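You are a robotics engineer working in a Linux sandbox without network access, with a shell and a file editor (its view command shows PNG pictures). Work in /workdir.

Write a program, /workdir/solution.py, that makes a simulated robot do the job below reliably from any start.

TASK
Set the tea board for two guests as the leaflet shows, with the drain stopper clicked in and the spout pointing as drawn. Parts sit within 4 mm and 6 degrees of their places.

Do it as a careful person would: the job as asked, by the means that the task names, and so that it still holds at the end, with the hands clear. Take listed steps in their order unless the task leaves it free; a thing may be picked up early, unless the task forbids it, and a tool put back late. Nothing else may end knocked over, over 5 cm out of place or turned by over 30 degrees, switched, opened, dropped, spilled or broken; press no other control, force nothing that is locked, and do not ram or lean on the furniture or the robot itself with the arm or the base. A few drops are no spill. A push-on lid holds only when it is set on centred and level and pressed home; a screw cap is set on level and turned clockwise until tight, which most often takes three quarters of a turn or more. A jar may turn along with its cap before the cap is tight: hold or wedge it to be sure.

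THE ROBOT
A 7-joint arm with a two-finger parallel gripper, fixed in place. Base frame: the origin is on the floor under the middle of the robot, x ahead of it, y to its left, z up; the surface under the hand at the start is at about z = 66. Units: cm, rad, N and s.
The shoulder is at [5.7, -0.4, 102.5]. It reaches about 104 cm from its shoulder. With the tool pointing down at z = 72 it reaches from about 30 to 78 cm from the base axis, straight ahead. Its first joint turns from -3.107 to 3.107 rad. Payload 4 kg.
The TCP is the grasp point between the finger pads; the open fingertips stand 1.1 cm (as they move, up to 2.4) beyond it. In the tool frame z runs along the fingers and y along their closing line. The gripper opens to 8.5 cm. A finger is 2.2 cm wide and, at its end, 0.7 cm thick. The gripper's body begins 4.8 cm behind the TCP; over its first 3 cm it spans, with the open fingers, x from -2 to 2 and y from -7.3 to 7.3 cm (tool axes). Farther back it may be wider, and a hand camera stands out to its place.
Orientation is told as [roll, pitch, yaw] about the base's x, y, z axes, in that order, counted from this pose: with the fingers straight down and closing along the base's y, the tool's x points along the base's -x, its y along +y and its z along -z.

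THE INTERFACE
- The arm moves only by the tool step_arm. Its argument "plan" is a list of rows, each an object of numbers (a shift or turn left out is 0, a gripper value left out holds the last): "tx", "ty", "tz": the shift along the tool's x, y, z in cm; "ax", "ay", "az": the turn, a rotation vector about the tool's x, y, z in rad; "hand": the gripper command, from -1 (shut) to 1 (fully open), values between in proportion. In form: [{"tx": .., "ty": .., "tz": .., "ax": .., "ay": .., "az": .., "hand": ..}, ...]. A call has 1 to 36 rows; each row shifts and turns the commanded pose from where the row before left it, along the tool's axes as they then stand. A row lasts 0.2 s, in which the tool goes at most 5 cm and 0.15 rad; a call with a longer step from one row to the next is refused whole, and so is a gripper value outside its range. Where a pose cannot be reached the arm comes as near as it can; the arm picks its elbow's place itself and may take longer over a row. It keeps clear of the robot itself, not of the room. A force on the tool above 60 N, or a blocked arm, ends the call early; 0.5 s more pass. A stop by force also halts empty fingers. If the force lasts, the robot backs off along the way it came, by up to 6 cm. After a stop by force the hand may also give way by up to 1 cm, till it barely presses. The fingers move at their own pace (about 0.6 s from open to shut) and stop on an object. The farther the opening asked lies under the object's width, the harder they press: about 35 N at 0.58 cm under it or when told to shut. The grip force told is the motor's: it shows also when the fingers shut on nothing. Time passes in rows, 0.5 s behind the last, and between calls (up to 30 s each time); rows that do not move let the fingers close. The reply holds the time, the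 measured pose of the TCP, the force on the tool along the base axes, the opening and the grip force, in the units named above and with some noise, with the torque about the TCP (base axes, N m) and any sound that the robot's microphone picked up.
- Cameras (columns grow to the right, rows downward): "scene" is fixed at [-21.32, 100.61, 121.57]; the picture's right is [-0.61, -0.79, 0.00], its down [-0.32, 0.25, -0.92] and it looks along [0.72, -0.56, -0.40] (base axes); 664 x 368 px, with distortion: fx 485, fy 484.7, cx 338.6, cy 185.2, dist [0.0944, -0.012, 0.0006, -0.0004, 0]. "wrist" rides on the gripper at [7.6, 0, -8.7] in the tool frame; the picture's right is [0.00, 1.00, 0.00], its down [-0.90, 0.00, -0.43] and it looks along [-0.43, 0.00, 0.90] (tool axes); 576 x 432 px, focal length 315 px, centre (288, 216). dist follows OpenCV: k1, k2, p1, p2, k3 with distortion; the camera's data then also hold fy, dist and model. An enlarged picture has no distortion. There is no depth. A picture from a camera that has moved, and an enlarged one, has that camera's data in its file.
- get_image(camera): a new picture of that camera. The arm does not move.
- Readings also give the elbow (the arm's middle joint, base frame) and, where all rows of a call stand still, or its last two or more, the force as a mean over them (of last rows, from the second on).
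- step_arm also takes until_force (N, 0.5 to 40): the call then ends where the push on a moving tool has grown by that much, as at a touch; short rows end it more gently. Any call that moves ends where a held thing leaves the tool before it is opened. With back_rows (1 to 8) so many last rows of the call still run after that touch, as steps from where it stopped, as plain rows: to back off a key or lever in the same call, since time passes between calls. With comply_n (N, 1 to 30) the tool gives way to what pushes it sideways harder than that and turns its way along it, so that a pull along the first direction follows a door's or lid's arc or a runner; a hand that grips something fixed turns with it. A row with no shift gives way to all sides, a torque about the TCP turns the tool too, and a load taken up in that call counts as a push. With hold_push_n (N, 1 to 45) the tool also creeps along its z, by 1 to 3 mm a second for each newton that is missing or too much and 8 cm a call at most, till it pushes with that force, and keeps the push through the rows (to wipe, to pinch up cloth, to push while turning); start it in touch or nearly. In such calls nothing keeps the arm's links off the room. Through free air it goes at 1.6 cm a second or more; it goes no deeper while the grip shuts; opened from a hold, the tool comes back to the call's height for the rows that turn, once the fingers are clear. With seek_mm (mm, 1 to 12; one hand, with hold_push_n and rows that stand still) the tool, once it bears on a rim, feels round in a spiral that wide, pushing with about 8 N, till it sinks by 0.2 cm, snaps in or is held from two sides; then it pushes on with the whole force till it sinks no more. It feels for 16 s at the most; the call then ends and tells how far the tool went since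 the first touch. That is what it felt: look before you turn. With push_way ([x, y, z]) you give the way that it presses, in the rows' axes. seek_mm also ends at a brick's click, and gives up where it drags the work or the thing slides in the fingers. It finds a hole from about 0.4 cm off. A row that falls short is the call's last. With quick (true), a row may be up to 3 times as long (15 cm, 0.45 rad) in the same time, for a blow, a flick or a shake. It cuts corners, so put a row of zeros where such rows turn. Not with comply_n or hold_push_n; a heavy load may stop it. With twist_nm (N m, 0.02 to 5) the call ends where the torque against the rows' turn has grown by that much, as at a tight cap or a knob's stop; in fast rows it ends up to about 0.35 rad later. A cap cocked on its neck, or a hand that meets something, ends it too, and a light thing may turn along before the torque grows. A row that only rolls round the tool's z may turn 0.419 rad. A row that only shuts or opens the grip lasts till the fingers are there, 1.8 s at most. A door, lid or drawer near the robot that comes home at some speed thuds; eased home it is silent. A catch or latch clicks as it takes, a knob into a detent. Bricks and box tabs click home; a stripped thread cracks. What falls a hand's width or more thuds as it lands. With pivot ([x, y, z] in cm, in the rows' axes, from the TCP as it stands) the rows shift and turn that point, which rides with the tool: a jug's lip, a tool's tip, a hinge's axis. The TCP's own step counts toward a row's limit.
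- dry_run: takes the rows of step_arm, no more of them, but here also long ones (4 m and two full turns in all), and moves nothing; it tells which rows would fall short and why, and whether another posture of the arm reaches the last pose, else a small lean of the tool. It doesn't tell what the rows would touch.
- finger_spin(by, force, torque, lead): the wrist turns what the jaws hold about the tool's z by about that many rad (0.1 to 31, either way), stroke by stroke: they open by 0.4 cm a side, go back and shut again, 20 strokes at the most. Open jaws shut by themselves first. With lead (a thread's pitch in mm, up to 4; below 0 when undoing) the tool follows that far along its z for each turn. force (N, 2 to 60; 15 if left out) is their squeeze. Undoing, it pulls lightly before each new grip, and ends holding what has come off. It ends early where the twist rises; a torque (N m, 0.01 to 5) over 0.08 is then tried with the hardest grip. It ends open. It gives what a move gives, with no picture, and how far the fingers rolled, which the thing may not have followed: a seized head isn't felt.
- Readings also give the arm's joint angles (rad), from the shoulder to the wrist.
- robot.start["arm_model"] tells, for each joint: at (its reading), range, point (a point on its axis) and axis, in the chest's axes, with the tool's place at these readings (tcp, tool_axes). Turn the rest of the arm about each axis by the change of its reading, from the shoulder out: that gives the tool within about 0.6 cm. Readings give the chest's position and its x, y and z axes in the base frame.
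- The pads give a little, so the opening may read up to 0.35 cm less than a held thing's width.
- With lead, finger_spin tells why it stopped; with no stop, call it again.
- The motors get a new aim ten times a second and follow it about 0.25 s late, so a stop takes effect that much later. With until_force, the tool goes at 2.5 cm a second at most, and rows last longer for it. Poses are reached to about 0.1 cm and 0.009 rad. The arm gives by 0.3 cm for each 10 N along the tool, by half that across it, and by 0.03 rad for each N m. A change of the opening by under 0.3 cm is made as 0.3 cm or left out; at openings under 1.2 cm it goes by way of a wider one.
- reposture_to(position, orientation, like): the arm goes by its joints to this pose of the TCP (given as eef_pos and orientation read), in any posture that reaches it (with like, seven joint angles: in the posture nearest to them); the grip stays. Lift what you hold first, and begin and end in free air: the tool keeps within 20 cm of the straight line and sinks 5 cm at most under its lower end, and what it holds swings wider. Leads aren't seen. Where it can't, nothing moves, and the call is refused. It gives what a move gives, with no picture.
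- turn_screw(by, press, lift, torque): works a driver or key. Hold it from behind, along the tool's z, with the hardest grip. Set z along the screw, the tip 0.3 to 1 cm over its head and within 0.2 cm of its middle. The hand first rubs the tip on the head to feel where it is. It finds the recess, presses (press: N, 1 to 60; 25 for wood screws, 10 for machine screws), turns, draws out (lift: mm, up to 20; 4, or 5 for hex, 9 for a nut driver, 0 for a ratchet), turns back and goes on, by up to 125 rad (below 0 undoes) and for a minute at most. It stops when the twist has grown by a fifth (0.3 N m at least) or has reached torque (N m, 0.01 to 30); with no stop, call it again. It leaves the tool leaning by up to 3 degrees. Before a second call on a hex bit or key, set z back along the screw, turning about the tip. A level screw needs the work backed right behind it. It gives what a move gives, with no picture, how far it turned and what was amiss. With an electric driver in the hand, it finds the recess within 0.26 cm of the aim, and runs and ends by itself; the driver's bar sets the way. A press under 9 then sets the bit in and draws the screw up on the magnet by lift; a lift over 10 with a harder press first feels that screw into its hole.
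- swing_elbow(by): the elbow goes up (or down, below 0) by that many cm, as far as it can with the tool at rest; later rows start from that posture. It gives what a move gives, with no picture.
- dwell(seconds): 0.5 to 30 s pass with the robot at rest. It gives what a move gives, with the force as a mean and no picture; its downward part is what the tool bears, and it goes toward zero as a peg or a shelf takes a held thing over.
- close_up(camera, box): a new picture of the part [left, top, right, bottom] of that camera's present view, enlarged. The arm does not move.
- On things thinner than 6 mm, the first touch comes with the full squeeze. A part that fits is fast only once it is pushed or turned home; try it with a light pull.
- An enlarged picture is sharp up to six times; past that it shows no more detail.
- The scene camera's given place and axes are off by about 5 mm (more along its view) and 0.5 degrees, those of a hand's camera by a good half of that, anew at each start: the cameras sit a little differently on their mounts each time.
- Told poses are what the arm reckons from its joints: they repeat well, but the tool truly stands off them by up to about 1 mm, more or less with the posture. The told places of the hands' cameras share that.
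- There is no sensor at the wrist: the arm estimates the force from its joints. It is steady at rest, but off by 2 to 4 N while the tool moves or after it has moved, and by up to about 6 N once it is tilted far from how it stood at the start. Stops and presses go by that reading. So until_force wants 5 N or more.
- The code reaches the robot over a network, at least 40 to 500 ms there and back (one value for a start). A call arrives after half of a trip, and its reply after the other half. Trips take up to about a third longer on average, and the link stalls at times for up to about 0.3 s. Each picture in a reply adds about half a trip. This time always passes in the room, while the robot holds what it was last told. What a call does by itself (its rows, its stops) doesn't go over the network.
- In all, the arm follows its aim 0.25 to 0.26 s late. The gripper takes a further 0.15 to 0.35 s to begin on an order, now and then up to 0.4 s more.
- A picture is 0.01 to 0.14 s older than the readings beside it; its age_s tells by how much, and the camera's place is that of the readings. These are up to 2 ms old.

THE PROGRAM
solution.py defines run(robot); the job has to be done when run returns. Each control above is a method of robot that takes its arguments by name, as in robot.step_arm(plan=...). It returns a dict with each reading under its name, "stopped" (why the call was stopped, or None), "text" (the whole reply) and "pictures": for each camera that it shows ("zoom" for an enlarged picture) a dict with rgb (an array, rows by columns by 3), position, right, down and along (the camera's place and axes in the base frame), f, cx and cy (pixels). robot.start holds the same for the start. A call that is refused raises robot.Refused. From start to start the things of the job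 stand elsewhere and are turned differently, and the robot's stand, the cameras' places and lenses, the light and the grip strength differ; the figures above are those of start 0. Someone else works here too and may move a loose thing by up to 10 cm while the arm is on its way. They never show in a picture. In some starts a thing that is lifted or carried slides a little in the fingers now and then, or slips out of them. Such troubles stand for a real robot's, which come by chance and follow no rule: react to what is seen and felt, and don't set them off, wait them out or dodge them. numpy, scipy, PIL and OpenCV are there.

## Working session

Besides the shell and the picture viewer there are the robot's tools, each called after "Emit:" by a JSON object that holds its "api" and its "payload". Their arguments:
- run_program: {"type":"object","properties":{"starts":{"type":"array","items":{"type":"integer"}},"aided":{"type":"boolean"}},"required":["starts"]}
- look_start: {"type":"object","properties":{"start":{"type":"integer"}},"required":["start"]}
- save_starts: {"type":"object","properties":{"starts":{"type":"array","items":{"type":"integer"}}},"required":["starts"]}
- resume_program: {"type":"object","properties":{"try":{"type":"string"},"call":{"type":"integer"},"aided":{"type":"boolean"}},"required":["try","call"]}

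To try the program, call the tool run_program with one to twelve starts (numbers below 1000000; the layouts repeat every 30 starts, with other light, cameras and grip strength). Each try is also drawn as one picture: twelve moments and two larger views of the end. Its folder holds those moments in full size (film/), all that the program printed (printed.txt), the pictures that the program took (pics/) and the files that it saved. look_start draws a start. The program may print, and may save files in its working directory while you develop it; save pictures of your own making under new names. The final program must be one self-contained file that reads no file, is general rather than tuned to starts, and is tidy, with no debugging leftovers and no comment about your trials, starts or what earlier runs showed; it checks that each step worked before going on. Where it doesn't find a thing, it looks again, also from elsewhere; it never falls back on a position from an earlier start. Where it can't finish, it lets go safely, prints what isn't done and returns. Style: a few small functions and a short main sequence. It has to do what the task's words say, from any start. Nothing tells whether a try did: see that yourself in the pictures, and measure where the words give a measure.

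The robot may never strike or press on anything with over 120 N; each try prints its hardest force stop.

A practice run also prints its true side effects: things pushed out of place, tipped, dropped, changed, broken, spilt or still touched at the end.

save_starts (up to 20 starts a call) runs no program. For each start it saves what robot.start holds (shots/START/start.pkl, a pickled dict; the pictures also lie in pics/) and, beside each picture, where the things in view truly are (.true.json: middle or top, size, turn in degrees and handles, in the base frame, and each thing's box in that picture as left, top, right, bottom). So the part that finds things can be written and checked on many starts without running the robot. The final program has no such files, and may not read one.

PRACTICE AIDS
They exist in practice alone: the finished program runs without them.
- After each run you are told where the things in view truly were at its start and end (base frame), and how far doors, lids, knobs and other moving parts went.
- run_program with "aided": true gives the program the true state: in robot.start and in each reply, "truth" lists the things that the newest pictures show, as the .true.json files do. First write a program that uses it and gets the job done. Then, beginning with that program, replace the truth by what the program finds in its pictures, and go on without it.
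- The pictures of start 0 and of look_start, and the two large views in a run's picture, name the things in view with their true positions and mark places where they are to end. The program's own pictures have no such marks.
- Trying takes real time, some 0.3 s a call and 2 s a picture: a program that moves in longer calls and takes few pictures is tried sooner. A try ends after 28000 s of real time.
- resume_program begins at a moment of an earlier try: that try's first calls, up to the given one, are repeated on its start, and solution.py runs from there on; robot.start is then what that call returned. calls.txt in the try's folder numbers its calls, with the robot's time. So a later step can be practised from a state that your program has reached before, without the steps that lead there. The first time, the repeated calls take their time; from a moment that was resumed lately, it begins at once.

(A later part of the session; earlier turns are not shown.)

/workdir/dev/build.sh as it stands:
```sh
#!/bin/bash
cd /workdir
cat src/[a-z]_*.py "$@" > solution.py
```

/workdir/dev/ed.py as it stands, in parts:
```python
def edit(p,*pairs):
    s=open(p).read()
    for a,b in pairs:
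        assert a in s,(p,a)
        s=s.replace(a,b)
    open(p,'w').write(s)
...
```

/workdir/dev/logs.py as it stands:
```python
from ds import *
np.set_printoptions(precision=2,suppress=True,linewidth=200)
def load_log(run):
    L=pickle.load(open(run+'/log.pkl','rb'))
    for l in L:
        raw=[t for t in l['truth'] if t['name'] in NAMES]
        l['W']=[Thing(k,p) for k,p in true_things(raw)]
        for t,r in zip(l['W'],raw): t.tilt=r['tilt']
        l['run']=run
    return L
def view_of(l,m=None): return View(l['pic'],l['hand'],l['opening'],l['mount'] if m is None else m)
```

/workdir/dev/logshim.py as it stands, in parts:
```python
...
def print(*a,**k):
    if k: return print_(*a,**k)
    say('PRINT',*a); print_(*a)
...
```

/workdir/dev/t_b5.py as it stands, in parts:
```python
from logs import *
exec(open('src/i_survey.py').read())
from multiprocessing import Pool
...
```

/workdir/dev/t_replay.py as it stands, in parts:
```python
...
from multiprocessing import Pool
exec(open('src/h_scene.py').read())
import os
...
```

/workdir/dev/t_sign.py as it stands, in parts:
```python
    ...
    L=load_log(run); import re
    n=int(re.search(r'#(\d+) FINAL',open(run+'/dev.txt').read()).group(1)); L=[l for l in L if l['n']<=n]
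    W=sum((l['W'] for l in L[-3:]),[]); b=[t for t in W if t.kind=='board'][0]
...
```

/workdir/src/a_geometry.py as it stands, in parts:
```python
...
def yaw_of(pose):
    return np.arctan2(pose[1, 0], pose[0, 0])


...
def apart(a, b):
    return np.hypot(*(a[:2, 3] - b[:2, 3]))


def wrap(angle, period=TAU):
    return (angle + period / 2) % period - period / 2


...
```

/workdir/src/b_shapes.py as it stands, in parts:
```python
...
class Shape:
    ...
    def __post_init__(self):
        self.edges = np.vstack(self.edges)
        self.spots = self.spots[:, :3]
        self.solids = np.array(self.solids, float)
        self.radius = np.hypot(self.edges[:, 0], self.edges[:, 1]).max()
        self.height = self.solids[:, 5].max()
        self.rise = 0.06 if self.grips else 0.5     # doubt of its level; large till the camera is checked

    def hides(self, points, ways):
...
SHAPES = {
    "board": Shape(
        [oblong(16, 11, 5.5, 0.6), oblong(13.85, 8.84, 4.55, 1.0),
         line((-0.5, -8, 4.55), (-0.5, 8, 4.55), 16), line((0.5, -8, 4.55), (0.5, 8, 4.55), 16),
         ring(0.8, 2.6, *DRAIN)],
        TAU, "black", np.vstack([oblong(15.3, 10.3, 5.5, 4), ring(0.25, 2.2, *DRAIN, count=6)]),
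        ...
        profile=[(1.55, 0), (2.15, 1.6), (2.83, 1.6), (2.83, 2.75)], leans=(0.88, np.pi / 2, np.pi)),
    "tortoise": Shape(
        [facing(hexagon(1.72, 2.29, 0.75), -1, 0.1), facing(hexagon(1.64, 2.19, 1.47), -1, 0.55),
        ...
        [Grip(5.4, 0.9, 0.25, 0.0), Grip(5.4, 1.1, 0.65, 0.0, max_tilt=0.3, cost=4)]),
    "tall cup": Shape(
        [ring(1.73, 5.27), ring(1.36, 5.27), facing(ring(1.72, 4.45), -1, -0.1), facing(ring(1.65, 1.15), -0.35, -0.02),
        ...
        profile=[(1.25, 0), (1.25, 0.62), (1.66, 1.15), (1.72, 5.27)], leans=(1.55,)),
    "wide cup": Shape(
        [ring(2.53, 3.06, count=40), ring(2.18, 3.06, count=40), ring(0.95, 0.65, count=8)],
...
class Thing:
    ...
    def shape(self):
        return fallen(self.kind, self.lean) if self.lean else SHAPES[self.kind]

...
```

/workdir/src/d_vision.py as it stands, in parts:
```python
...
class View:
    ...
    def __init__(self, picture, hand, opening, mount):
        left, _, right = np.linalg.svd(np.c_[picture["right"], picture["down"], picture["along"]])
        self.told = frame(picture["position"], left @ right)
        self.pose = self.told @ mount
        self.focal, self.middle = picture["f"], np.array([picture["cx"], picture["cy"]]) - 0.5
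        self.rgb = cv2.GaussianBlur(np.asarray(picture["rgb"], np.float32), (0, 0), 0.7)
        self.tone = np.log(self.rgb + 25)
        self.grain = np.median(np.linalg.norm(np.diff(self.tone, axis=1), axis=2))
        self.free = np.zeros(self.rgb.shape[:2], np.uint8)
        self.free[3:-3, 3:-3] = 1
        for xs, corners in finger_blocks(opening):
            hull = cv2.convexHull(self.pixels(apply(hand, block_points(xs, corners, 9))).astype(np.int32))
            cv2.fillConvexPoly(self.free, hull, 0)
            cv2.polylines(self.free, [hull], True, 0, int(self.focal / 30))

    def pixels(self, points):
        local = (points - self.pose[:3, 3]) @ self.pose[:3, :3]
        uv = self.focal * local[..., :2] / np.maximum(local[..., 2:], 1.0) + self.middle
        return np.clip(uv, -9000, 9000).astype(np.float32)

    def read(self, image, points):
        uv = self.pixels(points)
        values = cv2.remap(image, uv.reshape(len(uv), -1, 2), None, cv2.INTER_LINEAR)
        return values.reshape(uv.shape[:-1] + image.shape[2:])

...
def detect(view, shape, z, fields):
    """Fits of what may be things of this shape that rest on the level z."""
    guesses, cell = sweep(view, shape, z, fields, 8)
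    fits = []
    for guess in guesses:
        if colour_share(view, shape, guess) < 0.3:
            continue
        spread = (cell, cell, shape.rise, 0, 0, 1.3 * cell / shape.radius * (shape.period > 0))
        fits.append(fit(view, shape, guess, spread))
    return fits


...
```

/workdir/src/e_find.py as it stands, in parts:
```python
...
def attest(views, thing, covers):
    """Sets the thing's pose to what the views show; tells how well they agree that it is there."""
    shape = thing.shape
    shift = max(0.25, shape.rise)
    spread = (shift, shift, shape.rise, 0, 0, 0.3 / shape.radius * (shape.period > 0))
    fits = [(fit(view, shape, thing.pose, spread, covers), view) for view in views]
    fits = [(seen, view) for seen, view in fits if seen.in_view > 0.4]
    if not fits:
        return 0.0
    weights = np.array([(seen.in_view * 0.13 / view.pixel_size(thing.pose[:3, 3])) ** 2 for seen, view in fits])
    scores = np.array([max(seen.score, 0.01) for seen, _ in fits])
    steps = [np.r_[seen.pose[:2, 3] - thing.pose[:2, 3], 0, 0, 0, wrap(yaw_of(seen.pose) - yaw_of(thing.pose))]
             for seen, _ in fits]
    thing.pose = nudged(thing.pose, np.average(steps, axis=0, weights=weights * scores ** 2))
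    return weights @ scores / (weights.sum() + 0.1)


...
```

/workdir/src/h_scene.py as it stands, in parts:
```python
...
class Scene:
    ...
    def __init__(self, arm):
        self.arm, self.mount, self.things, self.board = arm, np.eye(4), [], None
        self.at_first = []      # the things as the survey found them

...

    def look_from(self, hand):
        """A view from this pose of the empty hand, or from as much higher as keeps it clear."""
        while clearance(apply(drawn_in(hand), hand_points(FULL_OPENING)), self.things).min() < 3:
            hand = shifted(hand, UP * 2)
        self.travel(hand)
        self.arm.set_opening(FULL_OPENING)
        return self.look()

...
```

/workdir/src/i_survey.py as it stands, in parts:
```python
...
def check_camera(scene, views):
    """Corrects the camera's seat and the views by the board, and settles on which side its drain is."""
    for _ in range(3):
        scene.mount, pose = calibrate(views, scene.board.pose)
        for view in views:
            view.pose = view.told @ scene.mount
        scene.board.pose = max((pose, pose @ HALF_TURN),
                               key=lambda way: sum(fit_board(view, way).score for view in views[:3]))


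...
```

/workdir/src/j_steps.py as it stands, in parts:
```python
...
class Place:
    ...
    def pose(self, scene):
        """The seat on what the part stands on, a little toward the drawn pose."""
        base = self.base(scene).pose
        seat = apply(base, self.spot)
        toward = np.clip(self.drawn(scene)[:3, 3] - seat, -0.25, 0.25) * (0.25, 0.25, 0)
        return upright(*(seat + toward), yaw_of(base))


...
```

```bash
cd /workdir && export OMP_NUM_THREADS=1 && cat > dev/t_final.py <<'EOF'
from logs import *
for run in sys.argv[1:]:
    L=load_log(run); t=open(run+'/dev.txt').read()
    idx=[i for i in range(len(L)-2) if all(l['tag']=='look_from' for l in L[i:i+3]) and np.abs(L[i]['hand'][:3,:3]-L[i+2]['hand'][:3,:3]).max()<.02 and np.linalg.norm(L[i]['hand'][:3,3]-L[i+2]['hand'][:3,3])>17 and sum(p[2,3]>68 for k,p in L[i]['things'])==14]
    if not idx: continue
    g=L[idx[0]:idx[0]+3]; V=[view_of(l) for l in g]; W=list({(t.kind,round(t.pose[0,3]),round(t.pose[1,3])):t for l in g for t in l['W']}.values())
    T=[Thing(k,p) for k,p in g[0]['things']]; B=[t for t in T if t.kind=='board'][0]; TB=[t for t in W if t.kind=='board'][0]
    errs=[]
    for p in T:
        if p.kind in('teapot','tortoise','lid','sieve','wide cup','tall cup'):
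            attest(V,p,[o for o in T if o is not p]); w=min([w for w in W if w.kind==p.kind],key=lambda w:apart(w.pose,p.pose)); errs.append(p.pose[:2,3]-w.pose[:2,3])
    e=np.mean(errs,0); out=[run[5:],'parts',e,'sd',np.std(errs,0),'before',B.pose[:2,3]-TB.pose[:2,3]-e]
    for rise in (0.5,0.06):
        SHAPES['board'].rise=rise; b=replace(B); s=attest(V,b,[o for o in T if o is not B and o.kind=='leaflet']); out+=['| %.2f'%s,b.pose[:2,3]-TB.pose[:2,3]-e]
    b=replace(B); s=attest(V,b,[o for o in T if o is not B]); out+=['| cov %.2f'%s,b.pose[:2,3]-TB.pose[:2,3]-e,'%.1f'%np.degrees(wrap(yaw_of(b.pose)-yaw_of(TB.pose)))]
    print(*out)
EOF
python dev/t_final.py runs/031_* runs/022_* runs/020_*
```

```text
031_start42 parts [-0.    0.03] sd [0.04 0.03] before [0.05 0.01] | 0.43 [ 0.03 -0.01] | 0.43 [ 0.03 -0.01] | cov 0.71 [ 0.03 -0.  ] 0.0
031_start45 parts [-0.   -0.02] sd [0.04 0.03] before [0.02 0.03] | 0.44 [0.03 0.34] | 0.42 [ 0.03 -0.03] | cov 0.70 [ 0.04 -0.09] -0.1
031_start49 parts [-0.03  0.05] sd [0.02 0.02] before [ 0.06 -0.03] | 0.43 [0.07 0.01] | 0.43 [0.06 0.01] | cov 0.70 [0.05 0.03] -0.4
031_start66 parts [-0.06 -0.15] sd [0.03 0.02] before [0.04 0.06] | 0.45 [ 0.03 -0.  ] | 0.45 [ 0.03 -0.01] | cov 0.00 [0.04 0.06] 0.1
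031_start69 parts [-0.12 -0.06] sd [0.03 0.03] before [-0.    0.03] | 0.38 [-0.01  0.04] | 0.38 [-0.01  0.04] | cov 0.66 [-0.01  0.03] 0.5
031_start71 parts [ 0.08 -0.06] sd [0.03 0.03] before [ 0.03 -0.05] | 0.42 [ 0.02 -0.02] | 0.42 [ 0.02 -0.02] | cov 0.69 [0.03 0.  ] -0.0
031_start74 parts [-0.02 -0.18] sd [0.02 0.04] before [0.03 0.03] | 0.44 [0.02 0.02] | 0.44 [0.02 0.02] | cov 0.70 [0.01 0.01] -0.0
031_start76 parts [-0.12 -0.07] sd [0.03 0.03] before [ 0.03 -0.03] | 0.48 [ 0.   -0.01] | 0.48 [ 0.   -0.01] | cov 0.74 [-0.02 -0.  ] 0.0
031_start77 parts [-0.01 -0.11] sd [0.03 0.03] before [-0.01 -0.03] | 0.45 [-0.02 -0.02] | 0.45 [-0.02 -0.02] | cov 0.70 [-0.01 -0.01] 0.0
031_start78 parts [ 0.13 -0.17] sd [0.03 0.04] before [0.03 0.02] | 0.41 [0.02 0.02] | 0.41 [0.03 0.02] | cov 0.70 [ 0.05 -0.01] -0.1
022_start40 parts [ 0.08 -0.01] sd [0.03 0.03] before [ 0.03 -0.  ] | 0.47 [ 0.03 -0.03] | 0.48 [ 0.03 -0.03] | cov 0.74 [ 0.03 -0.01] -0.1
022_start41 parts [ 0.07 -0.03] sd [0.04 0.03] before [0.   0.01] | 0.42 [0.01 0.  ] | 0.42 [0.01 0.  ] | cov 0.69 [0.05 0.01] -0.1
022_start43 parts [-0.18 -0.1 ] sd [0.04 0.03] before [0.03 0.01] | 0.45 [0.02 0.01] | 0.45 [0.02 0.01] | cov 0.69 [0.01 0.03] -0.1
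022_start44 parts [-0.15  0.11] sd [0.04 0.04] before [ 0.03 -0.03] | 0.43 [ 0.02 -0.  ] | 0.42 [ 0.02 -0.01] | cov 0.70 [0.01 0.  ] 0.0
022_start46 parts [-0.03 -0.  ] sd [0.03 0.03] before [0.08 0.02] | 0.45 [0.02 0.  ] | 0.45 [0.02 0.  ] | cov 0.73 [0.   0.02] -0.1
022_start47 parts [ 0.05 -0.21] sd [0.03 0.04] before [0.05 0.11] | 0.40 [ 0.02 -0.01] | 0.40 [ 0.02 -0.01] | cov 0.68 [ 0.05 -0.07] -0.1
022_start48 parts [-0.14  0.06] sd [0.03 0.03] before [ 0.05 -0.01] | 0.44 [0.   0.02] | 0.44 [0.   0.02] | cov 0.70 [0.02 0.02] 0.1
020_start30 parts [0.03 0.04] sd [0.04 0.05] before [-0.01 -0.04] | 0.42 [ 0.02 -0.01] | 0.41 [ 0.02 -0.01] | cov 0.69 [ 0.13 -0.09] 0.0
020_start32 parts [0.1  0.02] sd [0.04 0.04] before [-0.01 -0.03] | 0.47 [-0.   -0.01] | 0.47 [-0.   -0.01] | cov 0.72 [-0.02 -0.02] 0.0
020_start33 parts [ 0.01 -0.06] sd [0.04 0.05] before [0.05 0.03] | 0.45 [ 0.01 -0.  ] | 0.45 [ 0.01 -0.  ] | cov 0.74 [-0.    0.01] -0.0
020_start34 parts [ 0.1  -0.05] sd [0.03 0.04] before [-0.   -0.02] | 0.43 [ 0.   -0.02] | 0.43 [ 0.   -0.02] | cov 0.72 [ 0.04 -0.03] 0.0
020_start35 parts [ 0.02 -0.01] sd [0.03 0.02] before [0.03 0.05] | 0.44 [-0.01  0.01] | 0.44 [-0.01  0.01] | cov 0.70 [-0.03  0.02] 0.1
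020_start36 parts [-0.04  0.02] sd [0.02 0.03] before [ 0.02 -0.03] | 0.44 [ 0.01 -0.01] | 0.44 [ 0.01 -0.01] | cov 0.70 [0.04 0.  ] 0.0
020_start37 parts [-0.04 -0.05] sd [0.02 0.04] before [ 0.05 -0.  ] | 0.44 [0.02 0.01] | 0.43 [0.02 0.01] | cov 0.72 [0.03 0.01] 0.0
020_start38 parts [ 0.11 -0.12] sd [0.04 0.02] before [0.02 0.  ] | 0.40 [ 0.01 -0.01] | 0.40 [ 0.02 -0.01] | cov 0.68 [ 0.02 -0.01] -0.1
020_start39 parts [-0.04 -0.11] sd [0.03 0.03] before [0.01 0.02] | 0.40 [0.01 0.04] | 0.40 [0.01 0.05] | cov 0.71 [0.  0.1] 0.5
```

```bash
cd /workdir && export OMP_NUM_THREADS=1 && python - <<'EOF'
import sys; sys.path.insert(0,'dev')
from ed import *
edit('src/b_shapes.py',("        self.rise = 0.06 if self.grips else 0.5     # doubt of its level; large till the camera is checked\n",""))
edit('src/d_vision.py',("        self.pose = self.told @ mount\n","        self.seat(mount)\n"),
("    def pixels(self, points):",'''    def seat(self, mount):
        """Applies the camera's true seat on its mount; till that is known, heights are in more doubt."""
        self.pose, self.doubt = (self.told, 0.5) if mount is None else (self.told @ mount, 0.06)

    def pixels(self, points):'''),
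("spread = (cell, cell, shape.rise,","spread = (cell, cell, view.doubt,"))
edit('src/e_find.py',("""    shape = thing.shape
    shift = max(0.25, shape.rise)
    spread = (shift, shift, shape.rise, 0,""","""    shape, rise = thing.shape, views[0].doubt
    spread = (max(0.25, rise), max(0.25, rise), rise, 0,"""))
edit('src/h_scene.py',("arm, np.eye(4), [], None","arm, None, [], None"))
edit('src/i_survey.py',("view.pose = view.told @ scene.mount","view.seat(scene.mount)"))
EOF
grep -n "\.rise\b" src/*.py | grep -v "arm.rise\|self.rise("; sed -i "s/SHAPES\['board'\].rise=rise; //" dev/t_final.py; python dev/t_final.py runs/031_start4[25]; cat dev/t_find.py
```

```text
031_start42 parts [-0.    0.03] sd [0.04 0.03] before [0.05 0.01] | 0.43 [ 0.03 -0.01] | 0.43 [ 0.03 -0.01] | cov 0.71 [ 0.03 -0.  ] 0.0
031_start45 parts [-0.   -0.02] sd [0.04 0.03] before [0.02 0.03] | 0.42 [ 0.03 -0.03] | 0.42 [ 0.03 -0.03] | cov 0.70 [ 0.04 -0.09] -0.1
from logs import *
from multiprocessing import Pool
PARTS=[k for k in SHAPES if k not in('board','leaflet')]
def job(s):
    cv2.setNumThreads(1)
    L=load_log(s); s=s[5:].replace('_start',':'); t0=time.time(); out=[]
    n0=[i for i,l in enumerate(L) if l['mount'][0,3]!=0][0]
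    W=list({(t.kind,round(t.pose[0,3]),round(t.pose[1,3])):t for l in L[:n0] for t in l['W']}.values()); big=[t for t in W if t.kind in('board','leaflet')]
    far=[view_of(l) for l in L[:n0-11]]; near=[view_of(l,L[n0]['mount']) for l in L[n0-11:n0]]
    for views,kinds,cov in ((far,['board','leaflet'],[]),(near,PARTS,big)):
        for sc,t in sightings(views,[Thing(k,None) for k in kinds],[66.],cov):
            m=min([w for w in W if w.kind==t.kind],key=lambda w:apart(w.pose,t.pose)); e=apart(m.pose,t.pose); dy=abs(wrap(yaw_of(t.pose)-yaw_of(m.pose),t.shape.period or 1e-6))
            tag='T' if e<(0.7 if t.kind!='leaflet' else 2) and dy<0.2 else 'flip' if e<0.7 and dy>2.9 else 'ov' if overlaps(t,W) else 'F'
            out.append((s,t.kind,tag,round(float(sc),2),round(float(e),2),round(float(dy),2),W.index(m),min(W,key=lambda w:apart(w.pose,t.pose)).kind))
    pass
    for i,w in enumerate(W):
        if not any(o[2]=='T' and o[6]==i for o in out): out.append((s,w.kind,'MISS',0,0,0,i,''))
    return out
if __name__=='__main__':
    R=sum(Pool(2).map(job,sorted(sum((glob.glob(a) for a in sys.argv[1:]),[]))),[])
    pickle.dump(R,open('/tmp/R.pkl','wb'))
    for k in SHAPES:
        T={}
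        for r in R:
            if r[1]==k and r[2]=='T': T.setdefault((r[0],r[6]),r)
        print(k,'T',sorted(r[3] for r in T.values())[:6],'err',max(r[4] for r in T.values()),max(r[5] for r in T.values()),'miss',[r[0] for r in R if r[1]==k and r[2]=='MISS'])
        for tag in('flip','ov','F'):
            F=sorted([r for r in R if r[1]==k and r[2]==tag],key=lambda r:-r[3])[:4]
            if tag=='flip': F=sorted([(round(T[r[0],r[6]][3]-r[3],2),r[0]) for r in R if r[1]==k and r[2]==tag and (r[0],r[6]) in T])[:5]; 
            else: F=[(r[3],r[0],r[7]) for r in F]
            if F: print('     ',tag,F)
```

```bash
cd /workdir && dev/build.sh dev/logshim.py && rm -rf /tmp/src_032 && cp -r src /tmp/src_032 && df -h . | tail -1
```

```text
/dev/vda        252G  8.9G   73G  11% /
```

Emit:
{"api": "run_program", "payload": {"starts": [90,91,92,93,94,95,97,98,100,103], "aided": true}}

```text
start 90: the program ran to its end; ended at 553 s after 306 calls; force stops 0; side effects: none; picture: runs/032_start90/film.png
truly, at the start (base frame, cm): draining tea board middle [60.5, 42.0, 68.7], turned -90.0 degrees; bamboo grate middle [58.3, 70.4, 67.4], turned 176.0 degrees; twin coaster middle [67.6, 16.1, 66.6], turned -103.0 degrees; tall aroma cup middle [41.4, 47.5, 68.6], turned -140.0 degrees; wide tasting cup middle [41.3, 40.0, 67.5], turned 54.0 degrees; bamboo grate middle [77.9, -2.7, 67.4], turned -169.0 degrees; twin coaster middle [79.2, 20.4, 66.6], turned 100.0 degrees; tall aroma cup middle [45.1, 61.7, 68.6], turned 37.0 degrees; wide tasting cup middle [41.9, 32.2, 67.5], turned 97.0 degrees; clay teapot middle [57.8, 17.4, 68.5], turned -85.0 degrees; clay teapot lid middle [49.8, 21.4, 67.4], turned -82.0 degrees; sharing pitcher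 middle [63.2, 4.0, 69.3], turned -95.0 degrees; leaf sieve middle [55.3, 3.7, 67.3], turned -95.0 degrees; clay tortoise middle [57.6, -3.5, 67.3], turned -92.0 degrees; drain stopper middle [49.1, 9.4, 66.9], turned -76.0 degrees
truly, at the end (base frame, cm): draining tea board middle [60.5, 42.0, 68.7], turned -90.0 degrees; bamboo grate middle [60.5, 34.6, 71.9], turned 90.0 degrees; twin coaster middle [54.9, 49.4, 72.1], turned -90.0 degrees; tall aroma cup middle [55.0, 37.5, 75.0], turned -119.0 degrees; wide tasting cup middle [55.0, 46.6, 73.9], turned 43.0 degrees; bamboo grate middle [60.5, 49.4, 71.9], turned -90.0 degrees; twin coaster middle [55.0, 34.7, 72.1], turned -90.0 degrees; tall aroma cup middle [55.0, 52.1, 75.0], turned 47.0 degrees; wide tasting cup middle [55.0, 32.0, 73.9], turned 87.0 degrees; clay teapot middle [65.7, 49.6, 74.0], turned -90.0 degrees; clay teapot lid middle [65.8, 49.5, 77.2], turned -123.0 degrees; sharing pitcher middle [66.1, 38.0, 74.8], turned -66.0 degrees; leaf sieve middle [66.1, 38.0, 77.8], turned -95.0 degrees; clay tortoise middle [65.5, 30.7, 72.7], turned -90.0 degrees; drain stopper middle [63.5, 34.5, 69.1], turned -57.0 degrees; leaflet middle [94.8, 40.9, 79.3], turned -90.0 degrees
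worst 14 tortoise 0.15 stopper 0.05 tall cup 0.00 stopper 0.00

start 91: the program ran to its end; ended at 552 s after 295 calls; force stops 0; side effects: none; picture: runs/032_start91/film.png
truly, at the start (base frame, cm): draining tea board middle [55.5, 37.0, 68.7], turned -90.0 degrees; bamboo grate middle [52.3, 69.7, 67.4], turned 49.0 degrees; twin coaster middle [60.6, 10.3, 66.6], turned -90.0 degrees; tall aroma cup middle [38.9, 50.7, 68.6], turned -78.0 degrees; wide tasting cup middle [38.6, 33.8, 67.5], turned -89.0 degrees; bamboo grate middle [76.4, -8.0, 67.4], turned -92.0 degrees; twin coaster middle [74.5, 18.3, 66.6], turned -94.0 degrees; tall aroma cup middle [38.5, 43.8, 68.6], turned -79.0 degrees; wide tasting cup middle [39.6, 24.2, 67.5], turned -5.0 degrees; clay teapot middle [51.5, 12.1, 68.5], turned -90.0 degrees; clay teapot lid middle [44.1, 9.0, 67.4], turned -90.0 degrees; sharing pitcher middle [60.9, 0.3, 69.3], turned -93.0 degrees; leaf sieve middle [48.6, -2.2, 67.3], turned 56.0 degrees; clay tortoise middle [58.2, -10.1, 67.3], turned 0.0 degrees; drain stopper middle [39.5, 16.9, 66.9], turned 88.0 degrees
truly, at the end (base frame, cm): draining tea board middle [55.5, 37.0, 68.7], turned -90.0 degrees; bamboo grate middle [55.4, 29.6, 71.9], turned 90.0 degrees; twin coaster middle [50.0, 44.4, 72.1], turned -89.0 degrees; tall aroma cup middle [50.0, 47.1, 75.0], turned -69.0 degrees; wide tasting cup middle [50.1, 41.7, 73.9], turned -89.0 degrees; bamboo grate middle [55.5, 44.4, 71.9], turned -90.0 degrees; twin coaster middle [50.0, 29.7, 72.1], turned -90.0 degrees; tall aroma cup middle [50.0, 32.4, 75.0], turned -60.0 degrees; wide tasting cup middle [50.1, 27.0, 73.9], turned 4.0 degrees; clay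 teapot middle [60.8, 44.6, 74.0], turned -90.0 degrees; clay teapot lid middle [60.7, 44.6, 77.2], turned 49.0 degrees; sharing pitcher middle [61.0, 33.0, 74.8], turned -62.0 degrees; leaf sieve middle [61.1, 33.1, 77.8], turned 56.0 degrees; clay tortoise middle [60.5, 25.7, 72.7], turned -90.0 degrees; drain stopper middle [58.5, 29.5, 69.1], turned 88.0 degrees; leaflet middle [85.6, 48.5, 79.3], turned -81.0 degrees
worst 14 wide cup 0.22 stopper 0.05 coaster 1.00 stopper 0.00

start 92: the program ran to its end; ended at 593 s after 309 calls; force stops 0; side effects: none; picture: runs/032_start92/film.png
truly, at the start (base frame, cm): draining tea board middle [55.5, 32.0, 68.7], turned -90.0 degrees; bamboo grate middle [54.5, 61.3, 67.4], turned -53.0 degrees; twin coaster middle [59.8, 8.3, 66.6], turned -93.0 degrees; tall aroma cup middle [40.7, 21.4, 68.6], turned -55.0 degrees; wide tasting cup middle [39.6, 28.5, 67.5], turned 160.0 degrees; bamboo grate middle [74.6, -14.8, 67.4], turned -94.0 degrees; twin coaster middle [73.9, 6.7, 66.6], turned -178.0 degrees; tall aroma cup middle [39.3, 37.5, 68.6], turned 78.0 degrees; wide tasting cup middle [38.9, 13.7, 67.5], turned 132.0 degrees; clay teapot middle [50.9, 8.3, 68.5], turned -82.0 degrees; clay teapot lid middle [42.1, 4.1, 67.4], turned -123.0 degrees; sharing pitcher middle [55.2, -3.8, 69.3], turned -84.0 degrees; leaf sieve middle [45.7, -4.7, 67.3], turned -165.0 degrees; clay tortoise middle [54.2, -13.5, 67.3], turned -92.0 degrees; drain stopper middle [62.1, -0.2, 66.9], turned 84.0 degrees
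truly, at the end (base frame, cm): draining tea board middle [55.5, 32.0, 68.7], turned -90.0 degrees; bamboo grate middle [55.4, 24.6, 71.9], turned -90.0 degrees; twin coaster middle [49.9, 24.8, 72.1], turned -90.0 degrees; tall aroma cup middle [49.9, 27.5, 75.0], turned -4.0 degrees; wide tasting cup middle [50.0, 22.1, 73.9], turned 39.0 degrees; bamboo grate middle [55.4, 39.4, 71.9], turned -90.0 degrees; twin coaster middle [49.9, 39.5, 72.1], turned -90.0 degrees; tall aroma cup middle [49.8, 42.2, 75.0], turned 99.0 degrees; wide tasting cup middle [49.9, 36.7, 73.9], turned 143.0 degrees; clay teapot middle [60.7, 39.6, 74.0], turned -90.0 degrees; clay teapot lid middle [60.6, 39.5, 77.2], turned -13.0 degrees; sharing pitcher middle [61.0, 28.1, 74.8], turned -51.0 degrees; leaf sieve middle [61.1, 28.1, 77.8], turned -126.0 degrees; clay tortoise middle [60.5, 20.8, 72.7], turned -90.0 degrees; drain stopper middle [58.5, 24.5, 69.1], turned 35.0 degrees; leaflet middle [87.4, 41.8, 79.3], turned -82.0 degrees
worst 14 tall cup 0.22 stopper 0.05 lid 0.00 stopper 0.00

start 93: the program ran to its end; ended at 553 s after 293 calls; force stops 0; side effects: none; picture: runs/032_start93/film.png
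truly, at the start (base frame, cm): draining tea board middle [55.5, 37.0, 68.7], turned -90.0 degrees; bamboo grate middle [52.5, 68.9, 67.4], turned -100.0 degrees; twin coaster middle [61.1, 13.7, 66.6], turned -87.0 degrees; tall aroma cup middle [38.9, 52.9, 68.6], turned -117.0 degrees; wide tasting cup middle [39.2, 35.4, 67.5], turned -3.0 degrees; bamboo grate middle [74.0, -8.5, 67.4], turned -90.0 degrees; twin coaster middle [73.4, 14.1, 66.6], turned -9.0 degrees; tall aroma cup middle [37.6, 42.6, 68.6], turned -53.0 degrees; wide tasting cup middle [39.9, 24.4, 67.5], turned -101.0 degrees; clay teapot middle [52.3, 11.6, 68.5], turned -89.0 degrees; clay teapot lid middle [67.9, 3.3, 67.4], turned -143.0 degrees; sharing pitcher middle [59.3, -0.4, 69.3], turned -87.0 degrees; leaf sieve middle [48.4, 0.6, 67.3], turned 22.0 degrees; clay tortoise middle [75.6, 2.4, 67.3], turned -81.0 degrees; drain stopper middle [42.3, 16.5, 66.9], turned -149.0 degrees
truly, at the end (base frame, cm): draining tea board middle [55.5, 37.0, 68.7], turned -90.0 degrees; bamboo grate middle [55.4, 29.6, 71.9], turned -90.0 degrees; twin coaster middle [50.0, 29.7, 72.1], turned -90.0 degrees; tall aroma cup middle [49.9, 47.0, 75.0], turned -109.0 degrees; wide tasting cup middle [50.0, 27.1, 73.9], turned 57.0 degrees; bamboo grate middle [55.4, 44.4, 71.9], turned -90.0 degrees; twin coaster middle [49.9, 44.3, 72.1], turned 90.0 degrees; tall aroma cup middle [49.9, 32.5, 75.0], turned -33.0 degrees; wide tasting cup middle [49.9, 41.6, 73.9], turned -81.0 degrees; clay teapot middle [60.8, 44.5, 74.0], turned -90.0 degrees; clay teapot lid middle [60.9, 44.5, 77.2], turned -103.0 degrees; sharing pitcher middle [61.0, 33.1, 74.8], turned -56.0 degrees; leaf sieve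 middle [61.0, 33.1, 77.8], turned 91.0 degrees; clay tortoise middle [60.4, 25.8, 72.7], turned -90.0 degrees; drain stopper middle [58.5, 29.5, 69.1], turned -138.0 degrees; leaflet middle [86.2, 45.0, 79.3], turned -83.0 degrees
worst 14 lid 0.20 stopper 0.05 tall cup 0.00 stopper 0.00

start 94: the program ran to its end; ended at 625 s after 352 calls; force stops 0; side effects: none; picture: runs/032_start94/film.png
truly, at the start (base frame, cm): draining tea board middle [55.5, 42.0, 68.7], turned -90.0 degrees; bamboo grate middle [63.2, 70.9, 67.4], turned -163.0 degrees; twin coaster middle [61.2, 16.9, 66.6], turned -81.0 degrees; tall aroma cup middle [40.5, 61.7, 68.6], turned 166.0 degrees; wide tasting cup middle [74.8, 44.5, 67.5], turned 165.0 degrees; bamboo grate middle [74.9, -1.9, 67.4], turned -78.0 degrees; twin coaster middle [71.9, 18.0, 66.6], turned -51.0 degrees; tall aroma cup middle [38.0, 41.8, 68.6], turned -55.0 degrees; wide tasting cup middle [38.4, 30.0, 67.5], turned 172.0 degrees; clay teapot middle [51.5, 16.7, 68.5], turned -85.0 degrees; clay teapot lid middle [42.4, 18.1, 67.4], turned -93.0 degrees; sharing pitcher middle [59.3, 6.5, 69.3], turned -90.0 degrees; leaf sieve middle [50.8, 6.3, 67.3], turned -84.0 degrees; clay tortoise middle [57.9, -2.4, 67.3], turned -51.0 degrees; drain stopper middle [43.5, 8.3, 66.9], turned -35.0 degrees
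truly, at the end (base frame, cm): draining tea board middle [55.5, 42.0, 68.7], turned -90.0 degrees; bamboo grate middle [55.4, 34.6, 71.9], turned -90.0 degrees; twin coaster middle [50.0, 34.7, 72.1], turned -90.0 degrees; tall aroma cup middle [49.9, 37.4, 75.0], turned 166.0 degrees; wide tasting cup middle [50.0, 32.1, 73.9], turned 136.0 degrees; bamboo grate middle [55.4, 49.4, 71.9], turned -90.0 degrees; twin coaster middle [49.9, 49.4, 72.1], turned 90.0 degrees; tall aroma cup middle [50.0, 52.1, 75.0], turned -38.0 degrees; wide tasting cup middle [49.9, 46.7, 73.9], turned -177.0 degrees; clay teapot middle [60.7, 49.7, 74.0], turned -90.0 degrees; clay teapot lid middle [60.7, 49.6, 77.2], turned 43.0 degrees; sharing pitcher middle [61.0, 38.1, 74.8], turned -71.0 degrees; leaf sieve middle [61.0, 38.1, 77.8], turned -55.0 degrees; clay tortoise middle [60.3, 30.8, 72.7], turned -90.0 degrees; drain stopper middle [58.5, 34.5, 69.1], turned -15.0 degrees; leaflet middle [91.4, 48.8, 79.3], turned -87.0 degrees
the teapot is not where it was
the lid does not sit right
the sieve slipped out of the fingers
worst 14 wide cup 0.14 stopper 0.05 wide cup 0.00 stopper 0.00

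start 95: the program ran to its end; ended at 561 s after 351 calls; force stops 0; side effects: none; picture: runs/032_start95/film.png
truly, at the start (base frame, cm): draining tea board middle [55.5, 27.0, 68.7], turned -90.0 degrees; bamboo grate middle [56.0, 55.1, 67.4], turned -81.0 degrees; twin coaster middle [60.5, 2.5, 66.6], turned -90.0 degrees; tall aroma cup middle [41.5, 57.0, 68.6], turned -14.0 degrees; wide tasting cup middle [37.4, 26.4, 67.5], turned 149.0 degrees; bamboo grate middle [77.0, -14.6, 67.4], turned 58.0 degrees; twin coaster middle [74.1, 3.3, 66.6], turned 12.0 degrees; tall aroma cup middle [40.5, 40.0, 68.6], turned -91.0 degrees; wide tasting cup middle [36.7, 18.3, 67.5], turned -89.0 degrees; clay teapot middle [49.7, 2.4, 68.5], turned -81.0 degrees; clay teapot lid middle [41.7, 4.0, 67.4], turned -10.0 degrees; sharing pitcher middle [59.0, -8.0, 69.3], turned -91.0 degrees; leaf sieve middle [45.4, -8.3, 67.3], turned -2.0 degrees; clay tortoise middle [53.4, -15.2, 67.3], turned -86.0 degrees; drain stopper middle [40.5, 9.6, 66.9], turned 102.0 degrees
truly, at the end (base frame, cm): draining tea board middle [55.5, 27.0, 68.7], turned -90.0 degrees; bamboo grate middle [55.5, 19.6, 71.9], turned -90.0 degrees; twin coaster middle [50.0, 19.7, 72.1], turned -90.0 degrees; tall aroma cup middle [49.9, 37.1, 75.0], turned -3.0 degrees; wide tasting cup middle [50.0, 31.6, 73.9], turned 149.0 degrees; bamboo grate middle [55.4, 34.4, 71.9], turned 90.0 degrees; twin coaster middle [49.9, 34.3, 72.1], turned 90.0 degrees; tall aroma cup middle [50.0, 22.6, 75.0], turned -45.0 degrees; wide tasting cup middle [50.0, 17.1, 73.9], turned -100.0 degrees; clay teapot middle [60.8, 34.6, 74.0], turned -90.0 degrees; clay teapot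 lid middle [60.7, 34.6, 77.2], turned 60.0 degrees; sharing pitcher middle [61.0, 23.0, 74.8], turned -61.0 degrees; leaf sieve middle [61.1, 23.1, 77.8], turned 10.0 degrees; clay tortoise middle [60.5, 15.8, 72.7], turned -90.0 degrees; drain stopper middle [58.5, 19.5, 69.1], turned 65.0 degrees; leaflet middle [82.0, 36.8, 79.3], turned -89.0 degrees
the grate is not where it was
the sieve does not sit right
the coaster does not sit right
the wide cup does not sit right
worst 14 tall cup 0.22 stopper 0.05 pitcher 0.00 stopper 0.00

start 97: the program ran to its end; ended at 488 s after 294 calls; force stops 0; side effects: none; picture: runs/032_start97/film.png
truly, at the start (base frame, cm): draining tea board middle [55.5, 42.0, 68.7], turned -90.0 degrees; bamboo grate middle [61.1, 73.1, 67.4], turned 105.0 degrees; twin coaster middle [61.6, 17.4, 66.6], turned -96.0 degrees; tall aroma cup middle [40.5, 55.7, 68.6], turned 161.0 degrees; wide tasting cup middle [39.5, 43.3, 67.5], turned -70.0 degrees; bamboo grate middle [73.8, -2.8, 67.4], turned -92.0 degrees; twin coaster middle [75.1, 24.5, 66.6], turned 154.0 degrees; tall aroma cup middle [42.0, 72.2, 68.6], turned 62.0 degrees; wide tasting cup middle [37.5, 27.6, 67.5], turned -76.0 degrees; clay teapot middle [52.5, 15.7, 68.5], turned -98.0 degrees; clay teapot lid middle [70.8, 35.6, 67.4], turned 150.0 degrees; sharing pitcher middle [74.4, 12.8, 69.3], turned 12.0 degrees; leaf sieve middle [50.0, 5.5, 67.3], turned -90.0 degrees; clay tortoise middle [55.2, -2.2, 67.3], turned 15.0 degrees; drain stopper middle [42.6, 14.6, 66.9], turned 154.0 degrees
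truly, at the end (base frame, cm): draining tea board middle [55.5, 42.0, 68.7], turned -90.0 degrees; bamboo grate middle [55.4, 34.7, 71.9], turned 90.0 degrees; twin coaster middle [49.9, 49.3, 72.1], turned -90.0 degrees; tall aroma cup middle [49.9, 52.1, 75.0], turned -159.0 degrees; wide tasting cup middle [49.9, 32.0, 73.9], turned -50.0 degrees; bamboo grate middle [55.5, 49.4, 71.9], turned -90.0 degrees; twin coaster middle [49.9, 34.7, 72.1], turned -90.0 degrees; tall aroma cup middle [49.9, 37.5, 75.0], turned 72.0 degrees; wide tasting cup middle [49.9, 46.7, 73.9], turned -65.0 degrees; clay teapot middle [60.6, 49.7, 74.0], turned -90.0 degrees; clay teapot lid middle [60.7, 49.7, 77.2], turned 170.0 degrees; sharing pitcher middle [61.1, 38.0, 74.8], turned 42.0 degrees; leaf sieve middle [61.1, 38.0, 77.8], turned -141.0 degrees; clay tortoise middle [60.4, 30.6, 72.7], turned -90.0 degrees; drain stopper middle [58.5, 34.5, 69.1], turned 165.0 degrees; leaflet middle [88.9, 54.1, 79.3], turned -79.0 degrees
worst 14 lid 0.20 stopper 0.05 tall cup 0.00 stopper 0.00

start 98: the program ran to its end; ended at 619 s after 321 calls; force stops 0; side effects: none; picture: runs/032_start98/film.png
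truly, at the start (base frame, cm): draining tea board middle [60.5, 37.0, 68.7], turned -90.0 degrees; bamboo grate middle [57.5, 67.0, 67.4], turned 152.0 degrees; twin coaster middle [87.9, 10.8, 66.6], turned 45.0 degrees; tall aroma cup middle [41.9, 48.0, 68.6], turned -102.0 degrees; wide tasting cup middle [45.0, 18.4, 67.5], turned 84.0 degrees; bamboo grate middle [82.8, -6.5, 67.4], turned -91.0 degrees; twin coaster middle [74.7, 10.4, 66.6], turned -103.0 degrees; tall aroma cup middle [41.5, 39.8, 68.6], turned -180.0 degrees; wide tasting cup middle [43.6, 32.7, 67.5], turned -57.0 degrees; clay teapot middle [63.0, 11.2, 68.5], turned 7.0 degrees; clay teapot lid middle [52.7, 16.0, 67.4], turned -107.0 degrees; sharing pitcher middle [61.3, 0.4, 69.3], turned -82.0 degrees; leaf sieve middle [53.7, 0.1, 67.3], turned -90.0 degrees; clay tortoise middle [64.9, -7.9, 67.3], turned -122.0 degrees; drain stopper middle [61.6, 17.8, 66.9], turned -160.0 degrees
truly, at the end (base frame, cm): draining tea board middle [60.5, 37.0, 68.7], turned -90.0 degrees; bamboo grate middle [60.4, 29.6, 71.9], turned 90.0 degrees; twin coaster middle [54.8, 29.7, 72.1], turned -90.0 degrees; tall aroma cup middle [54.9, 32.4, 75.0], turned -82.0 degrees; wide tasting cup middle [54.9, 41.5, 73.9], turned 94.0 degrees; bamboo grate middle [60.5, 44.4, 71.9], turned -90.0 degrees; twin coaster middle [54.9, 44.2, 72.1], turned -90.0 degrees; tall aroma cup middle [54.9, 46.9, 75.0], turned -159.0 degrees; wide tasting cup middle [54.9, 27.0, 73.9], turned -77.0 degrees; clay teapot middle [65.9, 44.6, 74.0], turned -90.0 degrees; clay teapot lid middle [65.9, 44.5, 77.2], turned -136.0 degrees; sharing pitcher middle [66.0, 33.1, 74.8], turned -52.0 degrees; leaf sieve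 middle [66.1, 33.1, 77.8], turned -39.0 degrees; clay tortoise middle [65.5, 25.7, 72.7], turned -90.0 degrees; drain stopper middle [63.5, 29.5, 69.1], turned 138.0 degrees; leaflet middle [90.9, 42.5, 79.3], turned -78.0 degrees
the sieve is not where it was
worst 14 teapot 0.20 stopper 0.05 wide cup 0.00 stopper 0.00

start 100: the program ran to its end; ended at 684 s after 309 calls; force stops 0; side effects: none; picture: runs/032_start100/film.png
truly, at the start (base frame, cm): draining tea board middle [50.5, 37.0, 68.7], turned -90.0 degrees; bamboo grate middle [51.9, 68.9, 67.4], turned 69.0 degrees; twin coaster middle [55.5, 12.5, 66.6], turned -90.0 degrees; tall aroma cup middle [31.9, 49.7, 68.6], turned -174.0 degrees; wide tasting cup middle [34.2, 35.5, 67.5], turned -89.0 degrees; bamboo grate middle [70.3, -9.1, 67.4], turned -95.0 degrees; twin coaster middle [64.2, 8.5, 66.6], turned 110.0 degrees; tall aroma cup middle [35.5, 42.4, 68.6], turned -77.0 degrees; wide tasting cup middle [34.4, 24.0, 67.5], turned -89.0 degrees; clay teapot middle [47.2, 12.0, 68.5], turned -87.0 degrees; clay teapot lid middle [38.6, 10.5, 67.4], turned 153.0 degrees; sharing pitcher middle [53.2, 1.2, 69.3], turned -72.0 degrees; leaf sieve middle [45.1, 0.4, 67.3], turned -91.0 degrees; clay tortoise middle [49.1, -8.3, 67.3], turned 45.0 degrees; drain stopper middle [34.7, 18.0, 66.9], turned 151.0 degrees
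truly, at the end (base frame, cm): draining tea board middle [50.5, 37.0, 68.7], turned -90.0 degrees; bamboo grate middle [50.4, 29.6, 71.9], turned 90.0 degrees; twin coaster middle [45.0, 29.6, 72.1], turned -90.0 degrees; tall aroma cup middle [45.0, 47.0, 75.0], turned -164.0 degrees; wide tasting cup middle [45.0, 41.5, 73.9], turned -69.0 degrees; bamboo grate middle [50.4, 44.3, 71.9], turned -90.0 degrees; twin coaster middle [44.9, 44.3, 72.1], turned -90.0 degrees; tall aroma cup middle [45.0, 32.4, 75.0], turned -6.0 degrees; wide tasting cup middle [45.0, 27.0, 73.9], turned -79.0 degrees; clay teapot middle [55.7, 44.6, 74.0], turned -90.0 degrees; clay teapot lid middle [55.7, 44.5, 77.2], turned -107.0 degrees; sharing pitcher middle [56.0, 33.1, 74.8], turned -43.0 degrees; leaf sieve middle [56.0, 33.1, 77.8], turned -41.0 degrees; clay tortoise middle [55.4, 25.7, 72.7], turned -90.0 degrees; leaflet middle [76.8, 39.7, 79.3], turned -95.0 degrees
the teapot is not where it was
worst 14 grate 0.14 stopper 0.05 tall cup 0.00 stopper 0.00

start 103: the program ran to its end; ended at 509 s after 313 calls; force stops 0; side effects: none; picture: runs/032_start103/film.png
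truly, at the start (base frame, cm): draining tea board middle [60.5, 32.0, 68.7], turned -90.0 degrees; bamboo grate middle [57.8, 68.9, 67.4], turned 50.0 degrees; twin coaster middle [65.4, 6.8, 66.6], turned -87.0 degrees; tall aroma cup middle [46.4, 49.1, 68.6], turned -96.0 degrees; wide tasting cup middle [43.2, 32.7, 67.5], turned -97.0 degrees; bamboo grate middle [80.4, -14.7, 67.4], turned -96.0 degrees; twin coaster middle [74.2, 4.8, 66.6], turned -87.0 degrees; tall aroma cup middle [42.0, 40.4, 68.6], turned -96.0 degrees; wide tasting cup middle [45.1, 25.3, 67.5], turned -106.0 degrees; clay teapot middle [56.6, 8.0, 68.5], turned -104.0 degrees; clay teapot lid middle [62.5, -3.3, 67.4], turned -11.0 degrees; sharing pitcher middle [82.7, 1.8, 69.3], turned -63.0 degrees; leaf sieve middle [43.4, 14.1, 67.3], turned -93.0 degrees; clay tortoise middle [63.3, -12.1, 67.3], turned -44.0 degrees; drain stopper middle [51.4, -5.8, 66.9], turned 124.0 degrees
truly, at the end (base frame, cm): draining tea board middle [60.5, 32.0, 68.7], turned -90.0 degrees; bamboo grate middle [60.4, 24.6, 71.9], turned 90.0 degrees; twin coaster middle [54.9, 39.5, 72.1], turned -90.0 degrees; tall aroma cup middle [55.0, 27.5, 75.0], turned -37.0 degrees; wide tasting cup middle [55.0, 36.8, 73.9], turned -105.0 degrees; bamboo grate middle [60.4, 39.4, 71.9], turned -90.0 degrees; twin coaster middle [54.9, 24.8, 72.1], turned -90.0 degrees; tall aroma cup middle [55.0, 42.2, 75.0], turned -75.0 degrees; wide tasting cup middle [55.0, 22.1, 73.9], turned -95.0 degrees; clay teapot middle [65.8, 39.6, 74.0], turned -90.0 degrees; clay teapot lid middle [65.9, 39.6, 77.2], turned 18.0 degrees; sharing pitcher middle [66.0, 28.0, 74.8], turned -33.0 degrees; leaf sieve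 middle [66.0, 28.0, 77.8], turned -12.0 degrees; clay tortoise middle [65.5, 20.7, 72.7], turned -90.0 degrees; drain stopper middle [63.5, 24.5, 69.1], turned 155.0 degrees; leaflet middle [89.7, 43.5, 79.3], turned -76.0 degrees
the stopper is not where it was
worst 14 tall cup 0.22 stopper 0.05 tall cup 0.00 stopper 0.00
```

```bash
cd /workdir && grep -n -B7 -E "PRINT the (sieve|coaster|wide)" runs/032_start95/dev.txt | cut -c1-200;  grep -n -B7 -E "PRINT the lid" runs/032_start94/dev.txt | cut -c1-200; grep -h -E "STOPPED|SHORT|HEARD" runs/032_*/dev.txt runs/031_*/dev.txt | cut -c1-130 | sed 's/^ *[0-9]* #[0-9]* //' | cut -c1-70 | sort | uniq -c | sort -rn | head; ls *.png | head -30
```

```text
86- 320 #180     pick_up sieve ok ['0.82/1.0', '0.82/1.0'] moved [-0.07  0.04  0.01] err [-0.14 -0.14  0.02] yaw -0.0 true tilt 0
87- 332 #185     held sieve ok ['0.68/0.8', '0.74/0.8', '0.74/0.8'] moved [ 0.04 -0.21  0.05] lean 0.1 err [-0.14 -0.24  0.11] yaw -0.0 true tilt 1 w 5.64
88- 332 #185     line_up pitcher ok ['0.82/0.5', '0.82/0.5'] moved [-0.04 -0.08  0.  ] err [-0.04 -0.15  0.05] yaw -0.0 true tilt 0
89- 337 #188     touch True [-0.    0.07  0.03] [ 0.34  1.02 -0.13  0.99  0.1   1.27 -0.09]
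90- 342 #193     sits_right board ok ['0.96/0.5', '0.96/0.5'] moved [ 0.   -0.02  0.  ] err [ 0.02 -0.09  0.05] yaw 0.0 true tilt 0
91- 342 #193     sits_right sieve ok ['0.92/0.9', '0.92/0.9'] moved [ 0.09  0.12 -0.  ] err [-0.04 -0.17  0.05] yaw 0.0 true tilt 0
92- 342 #193     sits sieve False 0.52
93: 342 #193 PRINT the sieve does not sit right
--
108- 375 #218     pick_up coaster ok ['0.92/1.0', '0.92/1.0'] moved [-0.04 -0.04  0.02] err [-0.02 -0.13  0.03] yaw -0.2 true tilt 0
109- 388 #223     held coaster ok ['0.92/0.9', '0.92/0.9', '0.93/0.9'] moved [ 0.   -0.05  0.03] lean 0.3 err [ 0.07 -0.12  0.16] yaw -0.2 true tilt 0 w 5.4
110- 388 #223     line_up board ok ['0.91/0.2', '0.91/0.2'] moved [0. 0. 0.] err [ 0.03 -0.05  0.06] yaw 0.1 true tilt 0
111- 393 #226     touch True [0.09 0.02 0.02] [ 0.49  0.96 -0.31  1.43  0.36  0.8   0.65]
112- 399 #231     sits_right board ok ['0.96/0.4', '0.96/0.4'] moved [ 0.01 -0.07  0.  ] err [ 0.05 -0.12  0.06] yaw -0.0 true tilt 0
113- 399 #231     sits_right coaster ok ['0.90/1.0', '0.90/1.0'] moved [0.07 0.12 0.  ] err [ 0.11 -0.08  0.06] yaw 0.1 true tilt 0
114- 399 #231     sits coaster False 0.53
115: 399 #231 PRINT the coaster does not sit right
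--
148- 479 #292     pick_up wide cup ok ['0.82/1.0', '0.82/1.0'] moved [-0.01 -0.02  0.01] err [-0.01 -0.13  0.02] yaw 0.0 true tilt 0
149- 487 #297     held wide cup ok ['0.75/0.7', '0.77/0.7', '0.76/0.7'] moved [ 0.02 -0.14  0.04] lean 0.2 err [-0.08 -0.15  0.01] yaw -0.0 true tilt 0 w 4.92
150- 487 #297     line_up coaster ok ['0.93/0.7', '0.93/0.7'] moved [-0.1   0.02  0.01] err [-0.01 -0.12  0.07] yaw 0.3 true tilt 0
151- 492 #300     touch True [ 0.09  0.04 -0.06] [ 0.34  0.84 -0.04  1.59  0.04  0.86 -0.07]
152- 497 #305     sits_right board ok ['0.96/0.2', '0.96/0.2'] moved [0. 0. 0.] err [ 0.03 -0.12  0.06] yaw 0.1 true tilt 0
153- 497 #305     sits_right wide cup ok ['0.89/1.0', '0.89/1.0'] moved [ 0.12  0.04 -0.  ] err [ 0.08 -0.14  0.09] yaw -0.0 true tilt 0
154- 497 #305     sits wide cup False 0.54
155: 497 #305 PRINT the wide cup does not sit right
77- 314 #161     pick_up lid ok ['0.88/1.0', '0.88/1.0'] moved [-0.03 -0.05  0.  ] err [ 0.06 -0.05 -0.  ] yaw 0.0 true tilt 0
78- 330 #167     held lid ok ['0.84/0.6', '0.84/0.6', '0.85/0.6'] moved [0.03 0.06 0.01] lean 0.4 err [0.03 0.02 0.03] yaw 0.0 true tilt 1 w 1.27
79- 330 #167     line_up teapot ok ['0.78/0.8', '0.78/0.8'] moved [-0.07  0.06 -0.  ] err [ 0.03  0.03 -0.02] yaw -0.1 true tilt 0
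80- 337 #170     touch True [ 0.16 -0.04 -0.01] [ 0.68  1.21 -0.56  0.73  0.83  1.2   1.83]
81- 343 #175     sits_right board ok ['0.96/0.2', '0.96/0.2'] moved [0. 0. 0.] err [ 0.08  0.01 -0.02] yaw -0.1 true tilt 0
82- 343 #175     sits_right lid ok ['0.88/1.0', '0.88/1.0'] moved [ 0.04  0.02 -0.  ] err [ 0.15 -0.01 -0.02] yaw -0.0 true tilt 0
83- 343 #175     sits lid False 0.51
84: 343 #175 PRINT the lid does not sit right
     20 HEARD snap
      1 STOPPED stopped in row 5: the held thing left the tool; the commanded 
      1 STOPPED stopped in row 4: the held thing left the tool; the commanded 
leaf.png
m.png
m0.png
m1.png
m2.png
ms4.png
ms7.png
```

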